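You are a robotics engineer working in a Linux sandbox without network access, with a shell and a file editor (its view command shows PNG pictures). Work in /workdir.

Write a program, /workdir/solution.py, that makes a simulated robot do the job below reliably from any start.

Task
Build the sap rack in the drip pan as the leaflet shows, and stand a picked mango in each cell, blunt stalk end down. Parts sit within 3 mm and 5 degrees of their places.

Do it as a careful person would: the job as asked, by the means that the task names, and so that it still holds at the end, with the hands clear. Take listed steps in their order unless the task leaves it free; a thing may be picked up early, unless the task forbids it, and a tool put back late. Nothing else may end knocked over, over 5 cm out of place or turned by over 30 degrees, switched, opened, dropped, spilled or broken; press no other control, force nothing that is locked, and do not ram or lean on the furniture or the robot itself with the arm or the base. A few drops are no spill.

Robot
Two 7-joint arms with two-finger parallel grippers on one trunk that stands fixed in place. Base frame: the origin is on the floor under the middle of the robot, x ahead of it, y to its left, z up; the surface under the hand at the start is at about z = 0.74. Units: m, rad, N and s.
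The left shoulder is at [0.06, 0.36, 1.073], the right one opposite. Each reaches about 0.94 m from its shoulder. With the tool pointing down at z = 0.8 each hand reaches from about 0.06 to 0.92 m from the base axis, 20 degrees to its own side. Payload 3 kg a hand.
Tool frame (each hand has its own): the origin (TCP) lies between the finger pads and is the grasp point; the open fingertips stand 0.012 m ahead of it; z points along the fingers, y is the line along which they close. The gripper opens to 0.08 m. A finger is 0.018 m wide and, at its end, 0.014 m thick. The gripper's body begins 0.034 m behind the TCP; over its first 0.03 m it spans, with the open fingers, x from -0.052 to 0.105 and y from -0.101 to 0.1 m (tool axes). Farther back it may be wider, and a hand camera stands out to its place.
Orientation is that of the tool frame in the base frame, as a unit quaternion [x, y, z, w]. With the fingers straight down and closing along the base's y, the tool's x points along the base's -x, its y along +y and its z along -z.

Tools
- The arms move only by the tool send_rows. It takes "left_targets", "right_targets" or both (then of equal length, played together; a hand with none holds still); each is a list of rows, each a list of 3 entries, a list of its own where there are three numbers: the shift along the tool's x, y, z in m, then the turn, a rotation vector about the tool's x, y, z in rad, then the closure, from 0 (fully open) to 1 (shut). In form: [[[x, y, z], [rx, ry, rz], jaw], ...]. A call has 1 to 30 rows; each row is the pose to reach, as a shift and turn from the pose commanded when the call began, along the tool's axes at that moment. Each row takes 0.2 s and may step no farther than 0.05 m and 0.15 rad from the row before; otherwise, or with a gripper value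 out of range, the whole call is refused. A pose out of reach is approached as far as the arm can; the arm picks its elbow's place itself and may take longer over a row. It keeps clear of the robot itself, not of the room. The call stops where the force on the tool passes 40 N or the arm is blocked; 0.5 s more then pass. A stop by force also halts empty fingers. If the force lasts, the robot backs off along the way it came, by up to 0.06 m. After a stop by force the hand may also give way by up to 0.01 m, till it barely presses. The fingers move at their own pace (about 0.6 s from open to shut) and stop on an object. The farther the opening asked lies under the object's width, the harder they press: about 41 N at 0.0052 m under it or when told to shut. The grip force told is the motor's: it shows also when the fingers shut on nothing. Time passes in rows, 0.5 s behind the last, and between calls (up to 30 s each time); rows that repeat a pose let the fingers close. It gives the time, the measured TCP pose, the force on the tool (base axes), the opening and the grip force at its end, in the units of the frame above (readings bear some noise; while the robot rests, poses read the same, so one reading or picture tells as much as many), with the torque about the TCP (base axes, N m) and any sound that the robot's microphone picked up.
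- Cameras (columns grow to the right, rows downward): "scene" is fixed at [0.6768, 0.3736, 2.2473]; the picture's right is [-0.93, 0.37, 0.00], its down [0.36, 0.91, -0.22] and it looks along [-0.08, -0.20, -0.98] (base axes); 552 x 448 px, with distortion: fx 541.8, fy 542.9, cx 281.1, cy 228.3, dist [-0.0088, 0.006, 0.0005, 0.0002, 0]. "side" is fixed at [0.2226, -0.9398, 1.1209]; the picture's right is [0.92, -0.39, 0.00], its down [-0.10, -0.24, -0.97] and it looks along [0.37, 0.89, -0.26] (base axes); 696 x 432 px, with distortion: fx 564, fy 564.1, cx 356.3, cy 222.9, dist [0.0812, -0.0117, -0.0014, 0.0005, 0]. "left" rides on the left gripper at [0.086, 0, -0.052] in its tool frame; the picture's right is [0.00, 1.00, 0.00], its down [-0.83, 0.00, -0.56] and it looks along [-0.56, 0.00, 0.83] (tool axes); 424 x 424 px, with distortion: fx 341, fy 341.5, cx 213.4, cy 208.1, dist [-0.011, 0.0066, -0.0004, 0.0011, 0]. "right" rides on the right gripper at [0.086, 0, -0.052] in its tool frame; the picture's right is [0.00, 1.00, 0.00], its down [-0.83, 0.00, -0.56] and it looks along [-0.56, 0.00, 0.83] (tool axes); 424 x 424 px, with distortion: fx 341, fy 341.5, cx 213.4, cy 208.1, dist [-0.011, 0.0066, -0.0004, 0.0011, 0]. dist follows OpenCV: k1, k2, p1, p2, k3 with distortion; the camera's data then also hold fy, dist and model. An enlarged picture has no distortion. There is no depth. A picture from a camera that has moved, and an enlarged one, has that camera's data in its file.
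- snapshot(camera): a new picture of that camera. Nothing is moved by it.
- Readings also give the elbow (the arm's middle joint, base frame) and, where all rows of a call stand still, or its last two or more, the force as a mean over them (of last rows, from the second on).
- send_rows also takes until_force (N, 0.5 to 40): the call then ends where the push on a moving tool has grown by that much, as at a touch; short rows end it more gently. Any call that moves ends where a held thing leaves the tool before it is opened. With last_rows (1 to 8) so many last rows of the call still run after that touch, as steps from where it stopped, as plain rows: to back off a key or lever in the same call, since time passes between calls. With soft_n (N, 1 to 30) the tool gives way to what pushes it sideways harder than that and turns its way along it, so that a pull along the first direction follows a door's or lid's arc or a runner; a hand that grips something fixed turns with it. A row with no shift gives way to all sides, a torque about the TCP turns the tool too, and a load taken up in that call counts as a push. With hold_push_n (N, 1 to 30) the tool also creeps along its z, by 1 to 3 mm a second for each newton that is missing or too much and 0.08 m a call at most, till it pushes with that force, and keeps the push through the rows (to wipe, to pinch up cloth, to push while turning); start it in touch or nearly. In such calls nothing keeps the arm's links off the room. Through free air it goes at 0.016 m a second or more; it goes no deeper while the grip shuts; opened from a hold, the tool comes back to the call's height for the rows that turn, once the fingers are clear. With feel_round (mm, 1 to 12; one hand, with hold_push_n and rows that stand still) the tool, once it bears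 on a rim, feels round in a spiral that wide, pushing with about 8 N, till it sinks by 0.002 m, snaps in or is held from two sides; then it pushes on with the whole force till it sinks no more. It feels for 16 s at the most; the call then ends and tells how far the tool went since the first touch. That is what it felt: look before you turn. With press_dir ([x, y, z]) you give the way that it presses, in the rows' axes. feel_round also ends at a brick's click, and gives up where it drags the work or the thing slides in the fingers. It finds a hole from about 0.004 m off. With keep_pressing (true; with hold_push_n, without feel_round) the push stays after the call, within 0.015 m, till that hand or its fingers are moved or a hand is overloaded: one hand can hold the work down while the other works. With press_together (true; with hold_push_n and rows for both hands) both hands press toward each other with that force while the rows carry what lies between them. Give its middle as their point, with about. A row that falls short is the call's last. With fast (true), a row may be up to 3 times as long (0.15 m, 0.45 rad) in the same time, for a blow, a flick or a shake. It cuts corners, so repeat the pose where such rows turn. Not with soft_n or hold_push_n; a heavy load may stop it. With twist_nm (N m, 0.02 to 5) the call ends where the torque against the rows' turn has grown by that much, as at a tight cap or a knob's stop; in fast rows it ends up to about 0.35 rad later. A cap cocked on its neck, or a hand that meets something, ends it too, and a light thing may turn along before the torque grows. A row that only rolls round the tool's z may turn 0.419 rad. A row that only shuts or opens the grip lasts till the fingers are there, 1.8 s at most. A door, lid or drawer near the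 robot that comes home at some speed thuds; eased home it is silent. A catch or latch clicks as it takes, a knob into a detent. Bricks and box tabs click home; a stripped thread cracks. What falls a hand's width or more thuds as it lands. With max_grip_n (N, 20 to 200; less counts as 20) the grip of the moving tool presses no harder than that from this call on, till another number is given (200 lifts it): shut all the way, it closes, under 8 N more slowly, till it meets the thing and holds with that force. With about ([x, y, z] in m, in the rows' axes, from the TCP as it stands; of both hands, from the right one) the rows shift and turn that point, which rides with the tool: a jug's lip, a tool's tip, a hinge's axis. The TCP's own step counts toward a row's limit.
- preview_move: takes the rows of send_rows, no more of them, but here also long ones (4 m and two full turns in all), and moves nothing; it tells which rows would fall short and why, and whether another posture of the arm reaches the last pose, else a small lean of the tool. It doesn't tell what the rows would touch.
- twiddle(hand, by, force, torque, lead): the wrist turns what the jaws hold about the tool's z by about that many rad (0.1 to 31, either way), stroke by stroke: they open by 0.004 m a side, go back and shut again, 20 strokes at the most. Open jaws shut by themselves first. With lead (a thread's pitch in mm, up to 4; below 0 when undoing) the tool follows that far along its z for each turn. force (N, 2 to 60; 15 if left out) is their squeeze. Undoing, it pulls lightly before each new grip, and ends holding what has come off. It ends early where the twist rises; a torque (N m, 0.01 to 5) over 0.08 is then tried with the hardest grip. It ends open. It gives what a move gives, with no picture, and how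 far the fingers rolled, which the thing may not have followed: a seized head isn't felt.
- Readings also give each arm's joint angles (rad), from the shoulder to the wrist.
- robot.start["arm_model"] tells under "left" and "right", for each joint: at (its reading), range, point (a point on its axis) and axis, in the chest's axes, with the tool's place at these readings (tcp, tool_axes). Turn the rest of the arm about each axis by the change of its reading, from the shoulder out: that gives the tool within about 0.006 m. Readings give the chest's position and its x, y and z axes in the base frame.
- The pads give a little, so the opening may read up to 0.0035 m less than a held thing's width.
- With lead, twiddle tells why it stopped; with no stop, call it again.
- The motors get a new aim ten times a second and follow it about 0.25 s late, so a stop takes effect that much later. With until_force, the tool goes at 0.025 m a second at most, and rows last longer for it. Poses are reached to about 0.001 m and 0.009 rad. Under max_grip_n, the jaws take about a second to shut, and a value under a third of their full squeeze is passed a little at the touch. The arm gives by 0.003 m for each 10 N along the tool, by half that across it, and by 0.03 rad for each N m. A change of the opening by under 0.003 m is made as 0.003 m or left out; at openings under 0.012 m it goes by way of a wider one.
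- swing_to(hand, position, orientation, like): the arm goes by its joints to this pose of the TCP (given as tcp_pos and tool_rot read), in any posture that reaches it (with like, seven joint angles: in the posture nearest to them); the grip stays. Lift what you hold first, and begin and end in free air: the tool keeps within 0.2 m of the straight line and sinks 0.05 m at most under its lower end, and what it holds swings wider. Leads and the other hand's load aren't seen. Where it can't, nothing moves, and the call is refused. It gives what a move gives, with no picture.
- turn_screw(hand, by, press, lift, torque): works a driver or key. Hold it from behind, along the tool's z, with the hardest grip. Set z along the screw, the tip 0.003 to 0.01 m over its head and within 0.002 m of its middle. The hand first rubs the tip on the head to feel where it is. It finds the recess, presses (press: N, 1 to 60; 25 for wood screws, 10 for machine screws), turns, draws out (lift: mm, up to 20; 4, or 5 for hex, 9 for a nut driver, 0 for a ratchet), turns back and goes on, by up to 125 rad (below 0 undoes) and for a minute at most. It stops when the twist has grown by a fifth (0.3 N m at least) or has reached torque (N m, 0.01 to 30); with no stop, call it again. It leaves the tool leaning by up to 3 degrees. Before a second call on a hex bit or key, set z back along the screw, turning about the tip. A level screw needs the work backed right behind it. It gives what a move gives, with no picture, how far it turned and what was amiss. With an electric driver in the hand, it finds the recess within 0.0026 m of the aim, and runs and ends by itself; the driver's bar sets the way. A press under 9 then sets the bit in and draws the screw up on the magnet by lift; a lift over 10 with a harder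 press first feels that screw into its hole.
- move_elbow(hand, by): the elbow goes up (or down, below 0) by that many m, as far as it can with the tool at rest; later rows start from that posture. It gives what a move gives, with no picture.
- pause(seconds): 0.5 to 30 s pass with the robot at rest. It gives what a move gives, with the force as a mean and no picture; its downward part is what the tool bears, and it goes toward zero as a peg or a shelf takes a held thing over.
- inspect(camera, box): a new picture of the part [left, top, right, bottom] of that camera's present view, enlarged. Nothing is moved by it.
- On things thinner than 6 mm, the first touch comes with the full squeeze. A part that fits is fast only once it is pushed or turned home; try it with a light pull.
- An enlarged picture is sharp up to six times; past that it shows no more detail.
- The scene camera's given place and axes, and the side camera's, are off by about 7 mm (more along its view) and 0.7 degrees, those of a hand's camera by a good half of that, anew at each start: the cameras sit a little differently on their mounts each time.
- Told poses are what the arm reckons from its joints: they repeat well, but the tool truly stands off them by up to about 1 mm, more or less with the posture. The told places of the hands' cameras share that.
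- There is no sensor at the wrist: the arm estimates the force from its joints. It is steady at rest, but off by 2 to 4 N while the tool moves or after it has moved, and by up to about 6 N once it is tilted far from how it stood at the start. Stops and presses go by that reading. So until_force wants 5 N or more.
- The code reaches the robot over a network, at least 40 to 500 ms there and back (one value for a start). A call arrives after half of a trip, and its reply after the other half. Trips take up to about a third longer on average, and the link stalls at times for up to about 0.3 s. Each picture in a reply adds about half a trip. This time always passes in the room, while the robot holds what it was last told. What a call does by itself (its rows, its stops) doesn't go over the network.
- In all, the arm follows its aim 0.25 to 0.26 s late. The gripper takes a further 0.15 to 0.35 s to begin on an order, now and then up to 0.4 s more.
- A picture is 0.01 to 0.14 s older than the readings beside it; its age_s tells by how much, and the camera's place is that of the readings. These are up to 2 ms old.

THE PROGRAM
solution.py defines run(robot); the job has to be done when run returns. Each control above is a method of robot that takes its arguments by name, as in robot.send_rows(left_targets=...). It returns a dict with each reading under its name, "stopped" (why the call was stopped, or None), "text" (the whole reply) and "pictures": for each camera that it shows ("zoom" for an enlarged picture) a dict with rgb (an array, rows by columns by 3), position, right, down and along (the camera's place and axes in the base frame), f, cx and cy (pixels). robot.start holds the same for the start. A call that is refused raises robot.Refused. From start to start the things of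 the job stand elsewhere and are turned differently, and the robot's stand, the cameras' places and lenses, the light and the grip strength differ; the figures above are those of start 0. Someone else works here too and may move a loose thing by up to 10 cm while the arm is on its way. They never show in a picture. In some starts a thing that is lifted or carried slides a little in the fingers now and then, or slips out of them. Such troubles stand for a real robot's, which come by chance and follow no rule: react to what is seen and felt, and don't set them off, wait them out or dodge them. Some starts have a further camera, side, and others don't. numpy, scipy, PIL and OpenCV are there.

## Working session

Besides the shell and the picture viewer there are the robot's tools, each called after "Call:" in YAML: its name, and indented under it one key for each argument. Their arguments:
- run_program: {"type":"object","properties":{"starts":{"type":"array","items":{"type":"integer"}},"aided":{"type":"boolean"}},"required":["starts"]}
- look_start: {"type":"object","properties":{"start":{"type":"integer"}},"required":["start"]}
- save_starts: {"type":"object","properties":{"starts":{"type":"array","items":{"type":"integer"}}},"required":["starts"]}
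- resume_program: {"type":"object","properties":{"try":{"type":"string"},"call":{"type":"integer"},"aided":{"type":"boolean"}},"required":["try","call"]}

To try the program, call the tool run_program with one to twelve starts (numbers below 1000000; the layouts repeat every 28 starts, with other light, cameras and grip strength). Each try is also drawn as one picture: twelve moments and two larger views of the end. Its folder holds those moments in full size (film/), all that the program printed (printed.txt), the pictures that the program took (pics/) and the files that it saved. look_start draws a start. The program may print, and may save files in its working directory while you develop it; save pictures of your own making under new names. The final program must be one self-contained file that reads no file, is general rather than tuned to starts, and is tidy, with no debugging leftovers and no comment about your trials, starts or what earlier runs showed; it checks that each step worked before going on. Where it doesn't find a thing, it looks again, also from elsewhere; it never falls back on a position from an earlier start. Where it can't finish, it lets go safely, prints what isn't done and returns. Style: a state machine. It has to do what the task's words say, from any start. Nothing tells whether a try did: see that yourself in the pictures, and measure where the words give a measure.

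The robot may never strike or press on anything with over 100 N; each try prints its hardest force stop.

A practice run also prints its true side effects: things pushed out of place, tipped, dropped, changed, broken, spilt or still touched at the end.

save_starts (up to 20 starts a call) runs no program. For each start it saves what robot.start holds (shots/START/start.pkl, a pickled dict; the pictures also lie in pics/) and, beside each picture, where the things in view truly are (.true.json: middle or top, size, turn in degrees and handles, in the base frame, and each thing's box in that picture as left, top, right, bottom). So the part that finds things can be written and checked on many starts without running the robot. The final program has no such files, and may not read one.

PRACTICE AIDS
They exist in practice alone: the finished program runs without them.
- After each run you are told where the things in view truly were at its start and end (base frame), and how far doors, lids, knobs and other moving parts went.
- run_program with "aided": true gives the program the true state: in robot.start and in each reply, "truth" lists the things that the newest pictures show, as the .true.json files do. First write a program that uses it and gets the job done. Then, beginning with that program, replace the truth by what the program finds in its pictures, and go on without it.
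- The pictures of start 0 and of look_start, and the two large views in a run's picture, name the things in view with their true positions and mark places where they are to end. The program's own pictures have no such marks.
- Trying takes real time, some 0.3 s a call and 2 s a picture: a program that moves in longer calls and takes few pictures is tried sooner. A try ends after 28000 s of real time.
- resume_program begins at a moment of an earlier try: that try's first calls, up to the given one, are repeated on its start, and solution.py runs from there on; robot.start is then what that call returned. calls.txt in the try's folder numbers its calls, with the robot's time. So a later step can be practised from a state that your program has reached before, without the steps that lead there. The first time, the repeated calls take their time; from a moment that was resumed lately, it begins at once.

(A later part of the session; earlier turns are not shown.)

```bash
    """Move the bodies in `free` (body: leeway) so that their edges lie on those in the views.

    With `calibrate`, the camera's mount is fitted too, with the fingers as a further target.
    Gives for each body the share of its visible outline that was confirmed.
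    """
    bodies, arm = list(free), views[0].arm
    stations = [next(i for i, other in enumerate(views) if gap(other.tool, view.tool)[0] < MM)
                for view in views]
    sigma = np.concatenate([*free.values(), *[ARM_ERROR] * len(views),
                            MOUNT_ERROR if calibrate else np.full(6, 1e-9)])
    state = np.zeros(len(sigma))
    start, mount = [body.frame for body in bodies], arm.mount
    scene = list(scene) + [b for body in bodies for b in [body] + body.riders if b not in scene]
    for reach in reaches:
        normal, gradient = np.diag(sigma ** -2), -state / sigma ** 2
        seen, confirmed = np.zeros(len(bodies)), np.zeros(len(bodies))

        def add(match, *terms):
            slopes = np.zeros((len(match.miss), len(state)))
            for block, frame, sign in terms:
                slopes[:, 6 * block:6 * block + 6] = sign * match.slopes(frame)
            weighted = slopes.T * match.weight
            normal[:] += weighted @ slopes
            gradient[:] += weighted @ match.miss

        for view, station in zip(views, stations):
            screens, tool = view.screens(scene), view.tool @ view.nudge
            lens = (len(bodies) + len(views), view.camera, -1)
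            for i, body in enumerate(bodies):
                place = view.place_of(body)
                terms = [(i, place, 1), lens]
                if body.base is not view.arm:
                    terms.append((len(bodies) + station, tool, -1))
                for shape, local in body.pieces(without=bodies):
                    match = view.match(shape, place @ local, screens, reach * MM)
                    if match:
                        add(match, *terms)
                        seen[i] += match.seen
                        confirmed[i] += match.confirmed
            match = calibrate and view.match(finger_shape(view.opening)[0], tool, [], reach * MM / 3)
            if match:
                match.weight *= 0.2
                add(match, lens)
        state += np.linalg.solve(normal, gradient)
        blocks = state.reshape(-1, 6)
        for body, frame, step in zip(bodies, start, blocks):
            body.frame = frame @ from_vector(step)
        for view, station in zip(views, stations):
            view.nudge = from_vector(blocks[len(bodies) + station])
        arm.mount = mount @ from_vector(blocks[-1])
    return dict(zip(bodies, confirmed / np.maximum(seen, 15)))


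def search(body, frames, shifts, views, scene, blur):
    """Put the body at the pose, out of `frames` moved by `shifts`, where its colours stand out most.

    Gives that contrast, from 0 to 1. The frames and shifts are in the base frame.
    """
    others = [other for other in scene if other is not body and other.base is not body]
    scores = np.zeros((len(frames), len(shifts)))
    counts = np.zeros(len(frames))
    for view in views:
        screens, softened = view.screens(others), {}
        for i, frame in enumerate(frames):
            own = [(frame @ local, shape.blocks) for shape, local in body.pieces() if len(shape.blocks)]
            for shape, local in body.pieces():
                points, _, normal, outline, weight, scale = view.edges(shape, frame @ local, screens + own)
                chosen = np.flatnonzero(outline)
                if not len(chosen):
                    continue
                stride = len(chosen) // 50 + 1
                chosen = chosen[::stride]
                if shape.colour not in softened:
                    width = max(0.5 * blur * np.median(scale), 0.5)
                    softened[shape.colour] = cv2.GaussianBlur(view.maps[shape.colour], (0, 0), width)
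                colour = softened[shape.colour]
                pixels = view.project(points[chosen] + shifts[:, None])[0]
                across = normal[chosen] * np.maximum(blur * scale[chosen], 1.5)[:, None]
                contrast = (lookup(colour, pixels - across) - lookup(colour, pixels + across))
                scores[i] += stride * (contrast * view.holds(pixels)) @ weight[chosen]
                counts[i] += stride * weight[chosen].sum()
    scores /= np.maximum(counts, 0.7 * counts.max() + 1)[:, None]
    i, j = np.unravel_index(scores.argmax(), scores.shape)
    body.pose = shift(*shifts[j]) @ frames[i]
    return scores[i, j]


def search_nearby(body, views, scene, distance, angle, step):
    """Search for the body slid over the table and turned about the vertical."""
    place = body.pose
    radius = np.linalg.norm(body.corners[:, :2] - place[:2, 3], axis=1).max()
    about = shift(*place[:3, 3])
    frames = [about @ turn(z=a) @ inverse(about) @ place for a in span(angle, 1.5 * step / min(radius, 0.2))]
    shifts = grid(span(distance, step), span(distance, step), [0])
    return search(body, frames, shifts, views, scene, max(0.8 * step, 1.5 * MM))


class TableMap:
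    """The views laid flat over the table, to find things by their footprints."""
    STEP = 3 * MM
    X, Y = np.arange(0.12, 1.2, STEP), np.arange(-0.75, 0.8, STEP)

    def __init__(self, views):
        self.views = views
        self.cells = np.stack(np.meshgrid(self.X, self.Y, [0.0]), axis=-1)[:, :, 0]

    def layer(self, colour, height):
        total, count = 0, 0
        for view in self.views:
            points = self.cells + (0, 0, TABLE + height)
            pixels, depth = view.project(points)
            inside = view.holds(pixels) & (depth > 0.05)
            inside[inside] = ~view.hidden(points[inside], view.screens([]))
            total, count = total + inside * lookup(view.maps[colour], pixels), count + inside
        return (total / np.maximum(count, 1)).astype(np.float32)

    def find(self, footprint, height, count, yaws, apart=0.04):
        """The best places (x, y, yaw) for a footprint: rectangles (colour, weight, x0, x1, y0, y1)."""
        colours = {row[0] for row in footprint}
        layers = {colour: self.layer(colour, height) for colour in colours}
        reach = np.hypot(*np.abs([row[2:] for row in footprint]).reshape(-1, 2, 2).max(axis=(0, 2)))
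        x, y = np.meshgrid(*[span(reach, self.STEP / MM)] * 2)
        scores = []
        for yaw in yaws:
            u, v = x * np.cos(yaw) + y * np.sin(yaw), y * np.cos(yaw) - x * np.sin(yaw)
            kernels = dict.fromkeys(colours, 0)
            for colour, weight, x0, x1, y0, y1 in footprint:
                inside = (u > x0) & (u < x1) & (v > y0) & (v < y1)
                kernels[colour] = kernels[colour] + weight * inside / inside.sum()
            scores.append(sum(cv2.filter2D(layers[colour], -1, kernel.astype(np.float32),
                                           borderType=cv2.BORDER_CONSTANT)
                              for colour, kernel in kernels.items()))
        best, which = np.max(scores, axis=0), np.argmax(scores, axis=0)
        places = []
        while len(places) < count and best.max() > 0.15:
            cell = np.unravel_index(best.argmax(), best.shape)
            places.append((*self.cells[cell][:2], yaws[which[cell]]))
            best[np.linalg.norm(self.cells - self.cells[cell], axis=-1) < apart] = 0
        return places


def island(colour, half_x, half_y, y=0, margin=14, weight=1.0):
    """A footprint: a patch of a colour with none of it round about."""
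    share = half_x * half_y / ((half_x + margin) * (half_y + margin))
    return [(colour, weight / (1 - share), -half_x, half_x, y - half_y, y + half_y),
            (colour, -weight / (1 - share), -half_x - margin, half_x + margin,
             y - half_y - margin, y + half_y + margin)]


FOOTPRINTS = {
    PAN: (island("grey", 165, 66) + [("dark", 0.25, x - 10, x + 10, -55, 55) for x in (-138, 138)]
          + [("dark", -0.5, -110, 110, -50, 50)], 12 * MM),
    STAND: ([row for y in (0, 42, 84) for row in island("orange", 52, 8, y, weight=1 / 3)]
            + [("pale", 0.3, -52, 52, -95, -35)], 30 * MM),
    REST: ([row for y in (21, 63) for row in island("blue", 152, 8, y, weight=0.5)]
           + [("grey", 0.2, -140, 140, y - 5, y + 5) for y in (-63, -21)], 26 * MM),
    LEAFLET: ([("pale", 1, -205, 205, 0, 45), ("pale", -0.6, -210, 210, -35, 0),
               ("pale", -0.2, -260, -215, 0, 30), ("pale", -0.2, 215, 260, 0, 30)], 0.0),
    MANGO: (island("green", 50, 23, margin=10), 25 * MM),
}


E
cat > src/d_arm.py <<'E'
# ---------------------------------------------------------------- arms

class Chain:
    """An arm's kinematics, for many postures at once."""
    EASY = np.array([0, 0.2, 0, 2.0, 0, 0.9, -0.785])
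    STRAIN = np.array([0.3, 0.3, 1.0, 0.1, 0.3, 0.1, 0.05])
    SEEDS = np.array([[swivel, 0.3, 0, 2.0, wrist, 0.9, roll] for roll in (-2.9, -0.8, 1.3)
                      for swivel, wrist in ((0, 0), (0.6, -1.2), (0.6, 1.2))])

    def __init__(self, model, chest):
        self.home = np.array(model["at"])
        self.low, self.high = np.array(model["range"]).T
        self.axes, self.points = unit(np.array(model["axis"])), np.array(model["point"]) + chest
        self.tool = pose(Rotation.from_matrix(np.array(model["tool_axes"]).T).as_matrix(),
                         np.array(model["tcp"]) + chest)

    def forward(self, joints):
        """Tool poses, and the joints' axes and places."""
        frames = np.tile(np.eye(4), (len(joints), 1, 1))
        axes, points = [], []
        for axis, point, angle in zip(self.axes, self.points, (joints - self.home).T):
            axes.append(frames[:, :3, :3] @ axis)
            points.append(frames[:, :3, :3] @ point + frames[:, :3, 3])
            skew, angle = np.cross(np.eye(3), axis), angle[:, None, None]
            frames[:, :3, :3] @= np.eye(3) + np.sin(angle) * skew + (1 - np.cos(angle)) * (skew @ skew)
            frames[:, :3, 3] = points[-1] - frames[:, :3, :3] @ point
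        return frames @ self.tool, np.stack(axes, axis=1), np.stack(points, axis=1)

    def follow(self, targets, joints, steps=12, ease=0.0):
        """Postures that reach the targets from those given, and their costs (inf: out of reach)."""
        for step in range(steps + 1):
            tools, axes, points = self.forward(joints)
            twist = Rotation.from_matrix(targets[:, :3, :3] @ tools[:, :3, :3].transpose(0, 2, 1))
            error = np.c_[targets[:, :3, 3] - tools[:, :3, 3], 0.3 * twist.as_rotvec()]
            if step == steps:
                break
            slopes = np.concatenate([np.cross(axes, tools[:, None, :3, 3] - points), 0.3 * axes], axis=2)
            drift = self.STRAIN * (self.EASY - joints) + 3 * (
                np.maximum(self.low + 0.4 - joints, 0) - np.maximum(joints - self.high + 0.4, 0))
            drift *= ease * (step < steps - 6)
            rest = error - (drift[:, None] @ slopes)[:, 0]
            change = drift + (slopes @ np.linalg.solve(
                slopes.transpose(0, 2, 1) @ slopes + 3e-4 * np.eye(6), rest[..., None]))[..., 0]
            change /= np.maximum(1, abs(change).max(axis=1, keepdims=True) / 0.4)
            joints = np.clip(joints + change, self.low, self.high)
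        room = np.minimum(joints - self.low, self.high - joints).min(axis=1)
        cost = ((self.STRAIN * (joints - self.EASY) ** 2).sum(axis=1)
                + 15 * np.maximum(0.35 - room, 0) + 8 * np.maximum(0.9 - joints[:, 3], 0))
        return joints, np.where((np.linalg.norm(error, axis=1) < MM) & (room > 0.08), cost, np.inf)

    def solve(self, targets):
        """The easiest posture for each target, and its cost."""
        count, rows = len(self.SEEDS), np.arange(len(targets))
        joints, cost = self.follow(np.repeat(targets, count, axis=0),
                                   np.tile(self.SEEDS, (len(targets), 1)), steps=30, ease=0.3)
        best = rows * count + cost.reshape(-1, count).argmin(axis=1)
        return joints[best], cost[best]


def hand_balls(opening):
    """Centres and radii of balls that fill the hand and the wrist, in the tool frame."""
    half = opening / MM / 2
    rows = [(0, y, z, 20.5) for y in np.linspace(-82, 82, 13) for z in (-53, -70, -88)]
    rows += [(x, y, -41, 7) for x in (-11, 11) for y in np.linspace(-91, 91, 15)]
    rows += [(-44, y, z, 10) for y in (-9, 9) for z in (-52, -72)]
    rows += [(92, y, -63, 19.5) for y in (-3, 3)] + [(x, 0, 0.4 * x - 105, 7) for x in (35, 50, 65)]
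    rows += [(0, 0, z, 46) for z in (-140, -175, -210, -245)]
    rows += [(-45, -45, -130, 28), (-62, -62, -125, 24), (0, 70, -120, 18), (0, 95, -105, 18)]
    for side in (-1, 1):
        rows += [(x, side * (half + 7.5), z, 7.5) for x in (-3.5, 3.5) for z in (4.5, -3)]
        rows += [(0, side * (half + 14), -13, 9), (0, side * (half + 18), -25, 9.5)]
    return np.array(rows) * MM


def distances(centres, radii, slabs):
    """For each set of balls, the least distance to the table and the slabs."""
    least = (centres[..., 2] - radii).min(axis=-1) - TABLE
    for frame, half, rounding in slabs:
        outside = abs(apply(inverse(frame), centres)) - half
        apart = np.linalg.norm(np.maximum(outside, 0), axis=-1) + np.minimum(outside.max(axis=-1), 0)
        least = np.minimum(least, (apart - radii).min(axis=-1) - rounding)
    return least


class Setback(Exception):
    """A step did not work out."""


class Arm:
    """One arm with its gripper and camera. `link` holds the robot and its latest readings."""
    MOUNT = shift(0.086, 0, -0.052) @ turn(y=-34.2 * DEG) @ turn(z=90 * DEG)
    WIDE = 0.08

    def __init__(self, link, name):
        self.link, self.name = link, name
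        self.side = 1 if name == "left" else -1
        start = link.robot.start
        self.chain = Chain(start["arm_model"][name], np.array(start["chest position"]))
        self.lens = start["pictures"][name]
        self.mount, self.cast = self.MOUNT, np.zeros(2)
        self.closure = 0.0
        self.riders = []

    def read(self, key):
        return np.array(self.link.readings[f"{self.name}_{key}"])

    @property
    def pose(self):
        return pose(Rotation.from_quat(self.read("tool_rot")).as_matrix(), self.read("tcp_pos"))

    @property
    def joints(self):
        return self.read("joint angles")

    @property
    def opening(self):
        return float(self.read("gripper_width"))

    def balls(self, joints, opening, load=()):
        """Centres and radii of balls that fill the arm and its load, for each posture."""
        tools, axes, points = self.chain.forward(joints)
        carried = np.concatenate([hand_balls(opening), np.reshape(load, (-1, 4))])
        centres = np.einsum("nij,kj->nki", tools[:, :3, :3], carried[:, :3]) + tools[:, None, :3, 3]
        elbow, wrist, hinge = points[:, 3], points[:, 5], axes[:, 5]
        links = [elbow + (wrist - elbow) * f for f in np.linspace(0, 0.8, 6)]
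        links += [wrist + hinge * across - (wrist - elbow) * back
                  for across, back in ((0, 0), (0.07, 0), (0.07, 0.2), (0.05, 0.4))]
        radii = np.r_[carried[:, 3], [0.075] * 3 + [0.06] * 3, [0.058] * 4]
        return np.concatenate([centres, np.stack(links, axis=1)], axis=1), radii

    def load(self):
        return [(*apply(body.frame, row[:3]), row[3]) for body in self.riders for row in body.kind.balls]

    def send(self, steps, **options):
        """Send shifts and turns as rows. Gives why they were stopped, or None."""
        rows = [[list(map(float, step[:3])), list(map(float, step[3:])), self.closure] for step in steps]
        return self.link.call("send_rows", **{f"{self.name}_targets": rows}, **options)["stopped"]

    def line(self, target, step=0.025, **options):
        """Move the tool straight to the target. Gives why it was stopped, or None."""
        while True:
            way = to_vector(inverse(self.pose) @ target)
            count = int(max(np.linalg.norm(way[:3]) / step, np.linalg.norm(way[3:]) / 0.1)) + 1
            stopped = self.send([way * i / count for i in range(1, min(count, 30) + 1)], **options)
            if stopped or count <= 30:
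                return stopped

    def glide(self, target, step=0.025, **options):
        """Move straight through free air."""
        stopped = self.line(target, step, **options)
        if stopped or gap(self.pose, target)[0] > 4 * MM:
            raise Setback(f"the {self.name} hand did not get to its goal: {stopped}")

    def settle(self, target):
        """Take up what is left of the way to a near target."""
        for _ in range(3):
            distance, angle = gap(self.pose, target)
            if distance < 0.3 * MM and angle < 0.15 * DEG:
                break
            self.glide(target, 0.01)

    def swing(self, joints):
        tool = self.chain.forward(joints[None])[0][0]
        reply = self.link.call("swing_to", hand=self.name, position=tool[:3, 3].tolist(),
                               orientation=Rotation.from_matrix(tool[:3, :3]).as_quat().tolist(),
                               like=joints.tolist())
        if reply["stopped"]:
            raise Setback(f"the {self.name} arm was stopped: {reply['stopped']}")

    def set_opening(self, width):
        self.closure = float(np.clip(1 - width / self.WIDE, 0, 1))
        self.send(np.zeros((2, 6)))

    def aim(self, rotation, point, distance):
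        """The tool pose with this orientation whose camera sees the point clear of the fingers."""
        seen_at = apply(self.mount, unit(np.array([0, -0.1, 1])) * distance)
        return pose(rotation[:3, :3], point - rotation[:3, :3] @ seen_at)

    def look(self, points=None, margin=0.012):
        """A picture of the whole view, or enlarged on the points."""
        size = np.array(self.lens["rgb"].shape[1::-1])
        low, high = np.zeros(2), size
        if points is not None:
            local = apply(inverse(self.pose @ self.mount), points)
            depth = np.maximum(local[:, 2:], 0.03)
            pixels = local[:, :2] / depth * self.lens["f"] + (self.lens["cx"], self.lens["cy"])
            border = margin * self.lens["f"] / depth
            low, high = np.clip((pixels - border).min(0), 0, size), np.clip((pixels + border).max(0), 0, size)
        half = max((high - low).max(), size.max() / 5) / 2
        middle = np.clip((low + high) / 2, half, size - half)
        box = [int(round(v)) for v in (*(middle - half), *(middle + half))]
        reply = self.link.call("inspect", camera=self.name, box=box)
        return View(next(iter(reply["pictures"].values())), self)


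class Link:
    """The robot and its latest readings."""

    def __init__(self, robot):
        self.robot, self.readings = robot, robot.start

    def call(self, control, **arguments):
        try:
            reply = getattr(self.robot, control)(**arguments)
        except self.robot.Refused as refusal:
            raise Setback(f"{control} was refused: {refusal}") from refusal
        if "left_tcp_pos" in reply:
            self.readings = reply
        return reply


E
cat src/[a-d]_*.py > dev/lib.py; cat > dev/t4.py <<'E'
from lib import *
import pickle,time
from mont import mont
import core0
np.set_printoptions(precision=4,suppress=True,linewidth=200)
print(Arm.MOUNT-core0.MOUNT)
# forearm side check: draw balls on a start picture
class R: pass
ims=[]
for s in (0,4):
  r=R(); r.start=pickle.load(open(f'shots/{s}/start.pkl','rb')); L=Link(r)
  for cam in ('scene','side'):
    p=r.start['pictures'][cam]; im=p['rgb'][...,::-1].copy(); C=inverse(pose(np.array([p['right'],p['down'],p['along']]).T,p['position']))
    for h in('left','right'):
        a=Arm(L,h); c,rad=a.balls(a.joints[None],0.08); q=apply(C,c[0])
        for x,rr in zip(q,rad): cv2.circle(im,(int(x[0]/x[2]*p['f']+p['cx']),int(x[1]/x[2]*p['f']+p['cy'])),int(rr/x[2]*p['f']),(0,0,255),1)
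    ims.append(im)
mont(ims,'dev/m.png',2)
E
python3 dev/t4.py
```

```text
[[ 0.  0. -0.  0.]
 [ 0.  0.  0.  0.]
 [ 0. -0. -0.  0.]
 [ 0.  0.  0.  0.]]
```

View /workdir/dev/m.png

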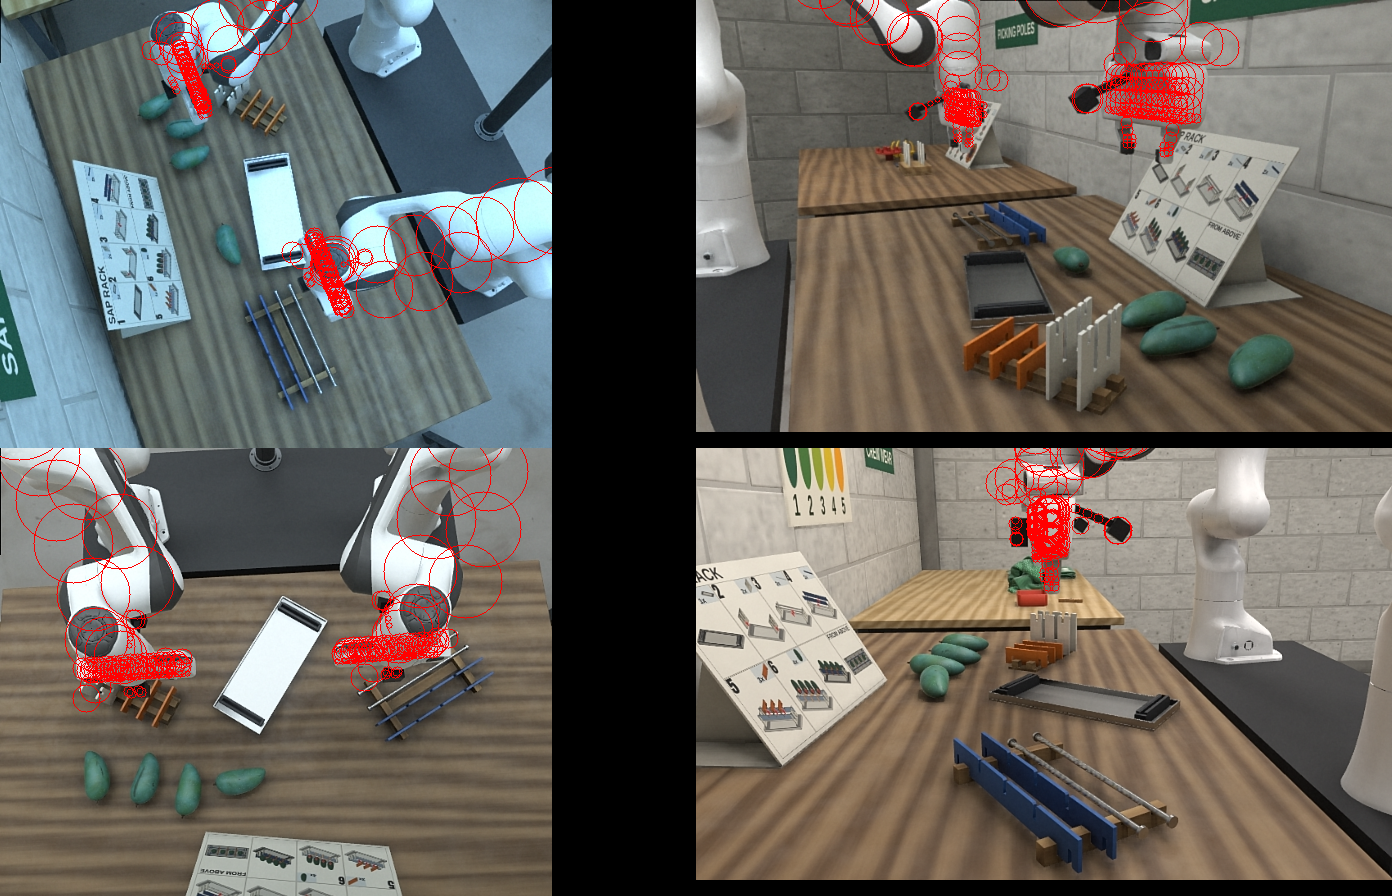

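```bash
cd /workdir && ls -la . src dev runs && wc -l src/*.py
```

```text
.:
total 52
drwxr-xr-x  8 agent agent  4096 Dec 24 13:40 .
drwxr-xr-x 22 root  root   4096 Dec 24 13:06 ..
drwxr-xr-x  2 agent agent  4096 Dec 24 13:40 dev
drwxr-xr-x  2 agent agent  4096 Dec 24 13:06 pics
drwxr-xr-x 10 agent agent  4096 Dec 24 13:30 runs
drwxr-xr-x 22 agent agent  4096 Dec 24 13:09 shots
-rw-r--r--  1 agent agent 12895 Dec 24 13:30 solution.py
drwxr-xr-x  2 agent agent  4096 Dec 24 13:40 src
drwxr-xr-x  3 agent agent  4096 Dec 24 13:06 start0

dev:
total 8240
drwxr-xr-x 2 agent agent    4096 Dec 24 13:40 .
drwxr-xr-x 8 agent agent    4096 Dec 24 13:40 ..
-rw-r--r-- 1 agent agent     747 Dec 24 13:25 b1.py
-rw-r--r-- 1 agent agent    3937 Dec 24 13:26 b2.py
-rw-r--r-- 1 agent agent    2952 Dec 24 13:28 b3.py
-rw-r--r-- 1 agent agent    2095 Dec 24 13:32 b4.py
-rw-r--r-- 1 agent agent    3142 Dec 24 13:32 b5.py
-rw-r--r-- 1 agent agent   26410 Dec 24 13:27 bundle_cam.pkl
-rw-r--r-- 1 agent agent   26410 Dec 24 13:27 bundle_tcp.pkl
-rw-r--r-- 1 agent agent    2101 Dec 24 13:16 core0.py
-rw-r--r-- 1 agent agent     934 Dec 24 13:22 data.py
-rw-r--r-- 1 agent agent    1001 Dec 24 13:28 fing0.pkl
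-rw-r--r-- 1 agent agent     539 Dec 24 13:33 fing1.pkl
-rw-r--r-- 1 agent agent    1784 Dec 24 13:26 geo0.py
-rw-r--r-- 1 agent agent    2026 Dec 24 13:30 kin0.py
-rw-r--r-- 1 agent agent   42372 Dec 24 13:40 lib.py
-rw-r--r-- 1 agent agent 1768369 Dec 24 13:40 m.png
-rw-r--r-- 1 agent agent 2221342 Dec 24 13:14 m2.png
-rw-r--r-- 1 agent agent 2121151 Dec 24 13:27 m_cam.png
-rw-r--r-- 1 agent agent 2121202 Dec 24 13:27 m_tcp.png
-rw-r--r-- 1 agent agent     324 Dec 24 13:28 mango.pkl
-rw-r--r-- 1 agent agent     616 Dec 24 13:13 mont.py
-rw-r--r-- 1 agent agent    1793 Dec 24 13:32 mounts.pkl
-rw-r--r-- 1 agent agent    1742 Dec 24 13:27 o1.txt
-rw-r--r-- 1 agent agent    1745 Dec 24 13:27 o2.txt
-rw-r--r-- 1 agent agent     857 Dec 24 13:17 t1.py
-rw-r--r-- 1 agent agent    1202 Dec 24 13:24 t2.py
-rw-r--r-- 1 agent agent    1054 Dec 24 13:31 t3.py
-rw-r--r-- 1 agent agent     782 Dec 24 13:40 t4.py
-rw-r--r-- 1 agent agent    6709 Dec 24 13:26 vis0.py

runs:
total 40
drwxr-xr-x 10 agent agent 4096 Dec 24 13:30 .
drwxr-xr-x  8 agent agent 4096 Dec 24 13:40 ..
drwxr-xr-x  4 agent agent 4096 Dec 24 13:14 002_start0
drwxr-xr-x  4 agent agent 4096 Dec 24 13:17 003_start0
drwxr-xr-x  4 agent agent 4096 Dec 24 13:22 004_start0
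drwxr-xr-x  4 agent agent 4096 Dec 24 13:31 005_start0
drwxr-xr-x  4 agent agent 4096 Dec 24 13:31 005_start1
drwxr-xr-x  4 agent agent 4096 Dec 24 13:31 005_start2
drwxr-xr-x  4 agent agent 4096 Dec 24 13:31 005_start3
drwxr-xr-x  4 agent agent 4096 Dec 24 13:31 005_start4

src:
total 60
drwxr-xr-x 2 agent agent  4096 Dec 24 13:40 .
drwxr-xr-x 8 agent agent  4096 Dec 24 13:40 ..
-rw-r--r-- 1 agent agent  2239 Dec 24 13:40 a_head.py
-rw-r--r-- 1 agent agent 13014 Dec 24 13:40 b_shapes.py
-rw-r--r-- 1 agent agent 16587 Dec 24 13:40 c_vision.py
-rw-r--r-- 1 agent agent 10532 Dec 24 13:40 d_arm.py
   91 src/a_head.py
  275 src/b_shapes.py
  328 src/c_vision.py
  211 src/d_arm.py
  905 total
```

```bash
cd /workdir && cat src/a_head.py src/b_shapes.py
```

```text
"""Build the sap rack in the drip pan and stand a mango in each cell, stalk end down.

The hand cameras measure everything by fitting edge models of the parts to their
pictures. A state machine (Job) takes the parts in the leaflet's order: end plates,
bearer rods, side rails, dividers, mangoes.

Lengths are in metres, except in the drawings of the parts, which are in millimetres.
A pose is a 4 x 4 matrix.
"""
from dataclasses import dataclass
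from enum import Enum, auto
from itertools import product

import cv2
import numpy as np
from scipy.interpolate import CubicSpline
from scipy.spatial.transform import Rotation

MM = 1e-3
DEG = np.pi / 180
TABLE = 0.74
UP = np.array([0.0, 0.0, 1.0])


# ---------------------------------------------------------------- poses

def pose(rotation=np.eye(3), position=(0, 0, 0)):
    result = np.eye(4)
    result[:3, :3], result[:3, 3] = rotation, position
    return result


def shift(x=0.0, y=0.0, z=0.0):
    return pose(position=(x, y, z))


def turn(x=0.0, y=0.0, z=0.0):
    return pose(Rotation.from_rotvec([x, y, z]).as_matrix())


def level(x, y, z, yaw):
    return shift(x, y, z) @ turn(z=yaw)


def inverse(frame):
    return pose(frame[:3, :3].T, -frame[:3, :3].T @ frame[:3, 3])


def from_vector(vector):
    """The pose of a shift and a rotation vector."""
    return shift(*vector[:3]) @ turn(*vector[3:])


def to_vector(frame):
    return np.r_[frame[:3, 3], Rotation.from_matrix(frame[:3, :3]).as_rotvec()]


def gap(first, second):
    """Distance and angle between two poses."""
    vector = to_vector(inverse(first) @ second)
    return np.linalg.norm(vector[:3]), np.linalg.norm(vector[3:])


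def apply(frame, points):
    return np.asarray(points) @ frame[:3, :3].T + frame[:3, 3]


def heading(frame):
    return np.arctan2(frame[1, 0], frame[0, 0])


def unit(vectors):
    return vectors / np.maximum(np.linalg.norm(vectors, axis=-1, keepdims=True), 1e-12)


def ramp(values, zero, one):
    return np.clip((values - zero) / (one - zero), 0, 1)


def grid(*axes):
    return np.array(list(product(*axes)), float)


def span(half, step):
    return np.arange(-round(half / step), round(half / step) + 1) * step


POINT_DOWN = turn(y=np.pi)
HALF_TURN = turn(z=np.pi)


# ---------------------------------------------------------------- drawings of the parts

class Shape:
    """Points on the edges of a one-coloured thing, and the blocks that hide what is behind it.

    A sample is a point, the edge's direction and the normals on both its sides. One
    without a direction lies on a smooth surface and shows only on the outline.
    """

    def __init__(self, colour, samples, blocks=()):
        samples = np.array(samples, float).reshape(-1, 4, 3)
        self.colour = colour
        self.points, self.along = samples[:, 0] * MM, samples[:, 1]
        self.normals = samples[:, 2:]
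        self.smooth = ~self.along.any(axis=1)
        self.blocks = np.array(blocks, float).reshape(-1, 3, 2) * MM

    def facing(self, eye):
        """Points, directions, outward normals and outline flags of the edges turned to the eye."""
        sight = unit(eye - self.points)
        front = np.einsum("nkj,nj->nk", self.normals, sight) > 0
        outline = front[:, 0] != front[:, 1]
        keep = outline | (front[:, 0] & ~self.smooth)
        outward = self.normals[keep].sum(axis=1)
        along = np.where(self.smooth[keep, None], unit(np.cross(outward, sight[keep])),
                         self.along[keep])
        return self.points[keep], along, outward, outline[keep]


def edge(start, end, first, second):
    start, end = np.array(start, float), np.array(end, float)
    count = int(np.clip(round(np.linalg.norm(end - start) / 2.5), 1, 50))
    return [(start + (end - start) * (i + 0.5) / count, unit(end - start), first, second)
            for i in range(count)]


def prism(profile, near, far):
    """Edge samples of an anticlockwise x-z profile drawn out along y."""
    corners = np.array(profile, float)
    sides = unit(np.roll(corners, -1, axis=0) - corners)
    normals = [(dz, 0, -dx) for dx, dz in sides]
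    samples = []
    for i, ((x, z), (x2, z2)) in enumerate(zip(corners, np.roll(corners, -1, axis=0))):
        samples += edge((x, near, z), (x2, near, z2), normals[i], (0, -1, 0))
        samples += edge((x, far, z), (x2, far, z2), normals[i], (0, 1, 0))
        if sides[i - 1, 0] * sides[i, 1] > sides[i - 1, 1] * sides[i, 0]:
            samples += edge((x, near, z), (x, far, z), normals[i], normals[i - 1])
    return samples


def block_edges(x0, x1, y0, y1, z0, z1):
    return prism([(x0, z0), (x1, z0), (x1, z1), (x0, z1)], y0, y1)


def lathe(stations, radii, centres=0.0, flatness=1.0, around=32):
    """Smooth samples of a body of elliptic sections along x."""
    angle = np.linspace(0, 2 * np.pi, around, endpoint=False)
    stations, radii, centres = (np.broadcast_to(v, np.shape(stations))[:, None]
                                for v in (stations, radii, centres))
    skin = np.stack([stations + 0 * angle, centres + radii * np.cos(angle),
                     flatness * radii * np.sin(angle)], axis=-1)
    normal = unit(np.cross(np.roll(skin, -1, 1) - np.roll(skin, 1, 1), np.gradient(skin, axis=0)))
    pairs = [(skin, np.roll(skin, 1, 1), normal, np.roll(normal, 1, 1)),
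             (skin[1:], skin[:-1], normal[1:], normal[:-1])]
    return [sample for a, b, first, second in pairs
            for sample in np.stack([(a + b) / 2, 0 * a, first, second], axis=2).reshape(-1, 4, 3)]


def slotted(colour, half, height, top=(), bottom=()):
    """A 5 mm plate with chamfered slots (place, width, depth); the origin is under its middle."""
    profile, cuts = [(-half, 0)], []
    for x, width, depth in sorted(bottom):
        a, b = x - width / 2, x + width / 2
        profile += [(a - 2, 0), (a, 2), (a, depth), (b, depth), (b, 2), (b + 2, 0)]
        cuts.append((a, b, depth, height))
    profile += [(half, 0), (half, height)]
    for x, width, depth in sorted(top, reverse=True):
        a, b, foot = x - width / 2, x + width / 2, height - depth
        profile += [(b + 2, height), (b, height - 2), (b, foot),
                    (a, foot), (a, height - 2), (a - 2, height)]
        cuts.append((a, b, 0, foot))
    profile.append((-half, height))
    blocks, x = [], -half
    for a, b, z0, z1 in sorted(cuts):
        blocks += [(x, a, -2.5, 2.5, 0, height), (a, b, -2.5, 2.5, z0, z1)]
        x = b
    blocks.append((x, half, -2.5, 2.5, 0, height))
    return Shape(colour, prism(profile, -2.5, 2.5), blocks)


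def rod_shape():
    samples = lathe(np.linspace(-140, 140, 57), 4, around=24)
    for side in (-1, 1):
        samples += lathe(np.array([143.5, 145.5])[::side] * side, 7, around=24)
        for x, face in ((142.5, -1), (146.5, 1)):
            for angle in np.linspace(0, 2 * np.pi, 36, endpoint=False):
                c, s = np.cos(angle), np.sin(angle)
                samples.append(((side * x, 7 * c, 7 * s), (0, -s, c), (0, c, s), (side * face, 0, 0)))
    return Shape("grey", samples, [(-146, 146, -2.9, 2.9, -2.9, 2.9),
                                   (-146.5, -142.5, -5, 5, -5, 5), (142.5, 146.5, -5, 5, -5, 5)])


def mango_sections(count):
    """Stations, half widths and centres along a mango; its x points to the stalk."""
    widths = [0, 6.1, 12.1, 17.6, 22.1, 25.4, 27.3, 28.1, 27.3, 24.0, 17.8, 9.5, 0]
    angle = np.linspace(0.04, np.pi - 0.04, count)
    stations = -59.1 * np.cos(angle)
    return (stations, CubicSpline(np.linspace(0, np.pi, len(widths)), widths)(angle),
            np.polyval([-1.62, 2.19, -6.03, 0, 0], stations / 55))


def mango_shape():
    return Shape("green", lathe(*mango_sections(48), flatness=0.862, around=40),
                 [(-48, 52, -16, 4, -8, 8), (-28, 42, -19, 15, -13, 13), (-8, 28, -24, 22, -9, 9)])


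def pan_shapes():
    samples, blocks = [], []
    for x in (-138, 138):
        samples += prism([(x + 2.9, 3), (x + 10, 3), (x + 10, 26), (x + 4.9, 26), (x + 2.9, 24)], -53, 53)
        samples += prism([(x - 10, 3), (x - 2.9, 3), (x - 2.9, 24), (x - 4.9, 26), (x - 10, 26)], -53, 53)
        stops = [(x - 10, x + 10, 53, 58.7, 3, 21.5), (x - 10, x + 10, -58.7, -53, 3, 21.5)]
        samples += [sample for stop in stops for sample in block_edges(*stop)]
        blocks += stops + [(x + 2.9, x + 10, -53, 53, 3, 26), (x - 10, x - 2.9, -53, 53, 3, 26)]
    sockets = Shape("dark", [s for s in samples if s[0][2] > 8], blocks)
    walls = [(-164.7, 164.7, 63.4, 65.8, 0, 16), (-164.7, 164.7, -65.8, -63.4, 0, 16),
             (162.3, 164.7, -65.8, 65.8, 0, 16), (-164.7, -162.3, -65.8, 65.8, 0, 16)]
    rim = [s for wall in walls for s in block_edges(*wall) if s[0][2] == 16]
    return [sockets, Shape("grey", rim, walls)]


def finger_shape(opening):
    """The black pads as the hand's camera sees them, in the tool frame."""
    to_camera = np.array([1, 0, -0.6])
    samples, blocks = [], []
    for side in (-1, 1):
        y = opening / MM / 2
        for start, end, outward in (((8.7, 8.5, 9.18), (8.55, 2.2, 9.16), (1, 0, 1)),
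                                    ((-8, 6.6, -6.5), (-8, 1.2, -6.5), (-1, 0, -1)),
                                    ((8.7, 9.47, 7), (8.67, 9.38, -4), (0, 1, 0))):
            a, b = ((np.add(p, (0, y, 0))) * (1, side, 1) for p in (start, end))
            samples += [(a + (b - a) * f, unit(b - a), 9 * to_camera,
                         np.multiply(outward, (1, side, 1)) - 9 * to_camera)
                        for f in np.linspace(0, 1, 12)]
        blocks += [(-9.5, 9.5, *sorted((side * y, side * (y + 15.5))), -7.5, 11.5),
                   (-11, 11, *sorted((side * (y + 7), side * (y + 27))), -36, -7)]
    return Shape("dark", samples), Shape("dark", [], blocks)


def slab(x0, x1, y0, y1, z0, z1, frame=np.eye(4), rounding=0.0):
    """An obstacle: the frame of its middle, its half sizes and a radius all round."""
    low, high = np.array([x0, y0, z0]) * MM, np.array([x1, y1, z1]) * MM
    return frame @ shift(*(low + high) / 2), (high - low) / 2, rounding * MM


def ball(x, y, z, radius):
    return slab(x, x, y, y, z, z, rounding=radius)


@dataclass(eq=False)
class Kind:
    """What is known of a sort of thing, in its own frame."""
    name: str
    pieces: list                # (shape, pose) for the cameras
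    slabs: list                 # its bulk, for keeping clear of it
    seats: list = ()            # its places in the pan's frame
    entry: float = 0.0          # the height over its seat at which it first meets the rack
    grip_height: float = 0.0    # where the fingers take it
    thickness: float = 5 * MM

    @property
    def corners(self):
        return np.concatenate([apply(frame, grid(*[(-h - radius, h + radius) for h in half]))
                               for frame, half, radius in self.slabs])

    @property
    def balls(self):
        """Centres and radii of balls that fill it."""
        rows = []
        for frame, half, radius in self.slabs:
            steps = [np.linspace(-h, h, int(2 * h / 0.025) + 2) if h > 0.008 else [0] for h in half]
            rows += [(*p, radius + half.min()) for p in apply(frame, grid(*steps))]
        return np.array(rows)


def whole(*shapes):
    return [(shape, np.eye(4)) for shape in shapes]


FLOOR = 3 * MM
RACK_TOP = FLOOR + 95 * MM
CELL = 69 * MM
LEAFLET_LEAN = turn(x=-36 * DEG)

PLATE = Kind("end plate",
             whole(slotted("pale", 52, 95, top=[(-34.5, 6, 18), (-17, 9, 60), (17, 9, 60), (34.5, 6, 18)])),
             [slab(-52, 52, -2.5, 2.5, 0, 95)],
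             [level(x * CELL, 0, FLOOR, 90 * DEG) for x in (-2, 2)],
             entry=23 * MM, grip_height=82 * MM)
ROD = Kind("bearer rod", whole(rod_shape()), [slab(-142.5, 142.5, 0, 0, 0, 0, rounding=4)],
           [shift(0, y * MM, FLOOR + 39 * MM) for y in (-17, 17)],
           entry=62 * MM, grip_height=2.5 * MM, thickness=8 * MM)
RAIL = Kind("side rail",
            whole(slotted("blue", 152, 36, top=[(x, 6, 18) for x in (-69, 0, 69)],
                          bottom=[(-138, 6, 18), (138, 6, 18)])),
            [slab(-152, 152, -2.5, 2.5, 0, 36)],
            [shift(0, y * CELL, RACK_TOP - 36 * MM) for y in (-0.5, 0.5)],
            entry=36 * MM, grip_height=26 * MM)
DIVIDER = Kind("cell divider", whole(slotted("orange", 52, 36, bottom=[(-34.5, 6, 18), (34.5, 6, 18)])),
               [slab(-52, 52, -2.5, 2.5, 0, 36)],
               [level(x * CELL, 0, RACK_TOP - 36 * MM, 90 * DEG) for x in (-1, 0, 1)],
               entry=36 * MM, grip_height=26 * MM)
MANGO = Kind("mango", whole(mango_shape()),
             [ball(-46, -6.5, 0, 13.5), ball(-31, -2.5, 0, 20), ball(-12, -0.5, 0, 24.5),
              ball(10, 0, 0, 27), ball(31, -1.5, 0, 26)],
             [shift(x * CELL, 0, FLOOR + 94 * MM) @ turn(y=90 * DEG) @ shift(y=2 * MM)
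              for x in (-1.5, -0.5, 0.5, 1.5)],
             entry=68 * MM, thickness=50 * MM)
PAN = Kind("drip pan", whole(*pan_shapes()),
           [slab(-165, 165, -66, 66, 0, 16), slab(128, 148, -59, 59, 0, 26), slab(-148, -128, -59, 59, 0, 26)])
STAND = Kind("plate stand", [], [slab(-35, 35, -105, 105, 0, 20)])
REST = Kind("rail rest", [], [slab(-116, -100, -82, 82, 0, 22), slab(100, 116, -82, 82, 0, 22),
                              slab(-116, 116, -20, 20, 0, 6)])
LEAFLET = Kind("leaflet",
               [(Shape("pale", [s for s in block_edges(-210, 210, 0, 1, 0, 328) if s[0][2] < 120]),
                 LEAFLET_LEAN)],
               [slab(-210, 210, 0, 200, 0, 328, LEAFLET_LEAN), slab(-1500, 1500, 215, 500, 0, 1500)])

PITCH = 42 * MM
STORES = {STAND: [(kind, shift(0, (i - 2) * PITCH, 8 * MM))
                  for i, kind in enumerate([PLATE] * 2 + [DIVIDER] * 3)],
          REST: [(kind, shift(0, (i - 1.5) * PITCH, 21 * MM if kind is ROD else 8 * MM))
                 for i, kind in enumerate([ROD] * 2 + [RAIL] * 2)]}
LEAFLET_ORDER = [PLATE, ROD, RAIL, DIVIDER, MANGO]


def lying_mango(x, y, yaw, flipped):
    return level(x, y, TABLE + 23.5 * MM, yaw) @ turn(y=-6.2 * DEG) @ turn(x=np.pi * flipped)


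class Body:
    """A thing in the room. Its pose is told in the frame of its base: a body, an arm or none."""

    def __init__(self, kind, frame, base=None):
        self.kind, self.frame, self.base = kind, frame, base
        self.riders = []
        self.seat = None

    def rebase(self, base):
        place = self.pose
        if self.base is not None:
            self.base.riders.remove(self)
        self.base = base
        if base is not None:
            base.riders.append(self)
        self.pose = place

    @property
    def pose(self):
        return self.frame if self.base is None else self.base.pose @ self.frame

    @pose.setter
    def pose(self, place):
        self.frame = place if self.base is None else inverse(self.base.pose) @ place

    def pieces(self, without=()):
        """Its shapes and those of the bodies that ride on it, in its own frame."""
        return self.kind.pieces + [(shape, rider.frame @ local) for rider in self.riders
                                   if rider not in without for shape, local in rider.kind.pieces]

    @property
    def corners(self):
        return np.concatenate([apply(body.pose, body.kind.corners) for body in [self] + self.riders])
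```

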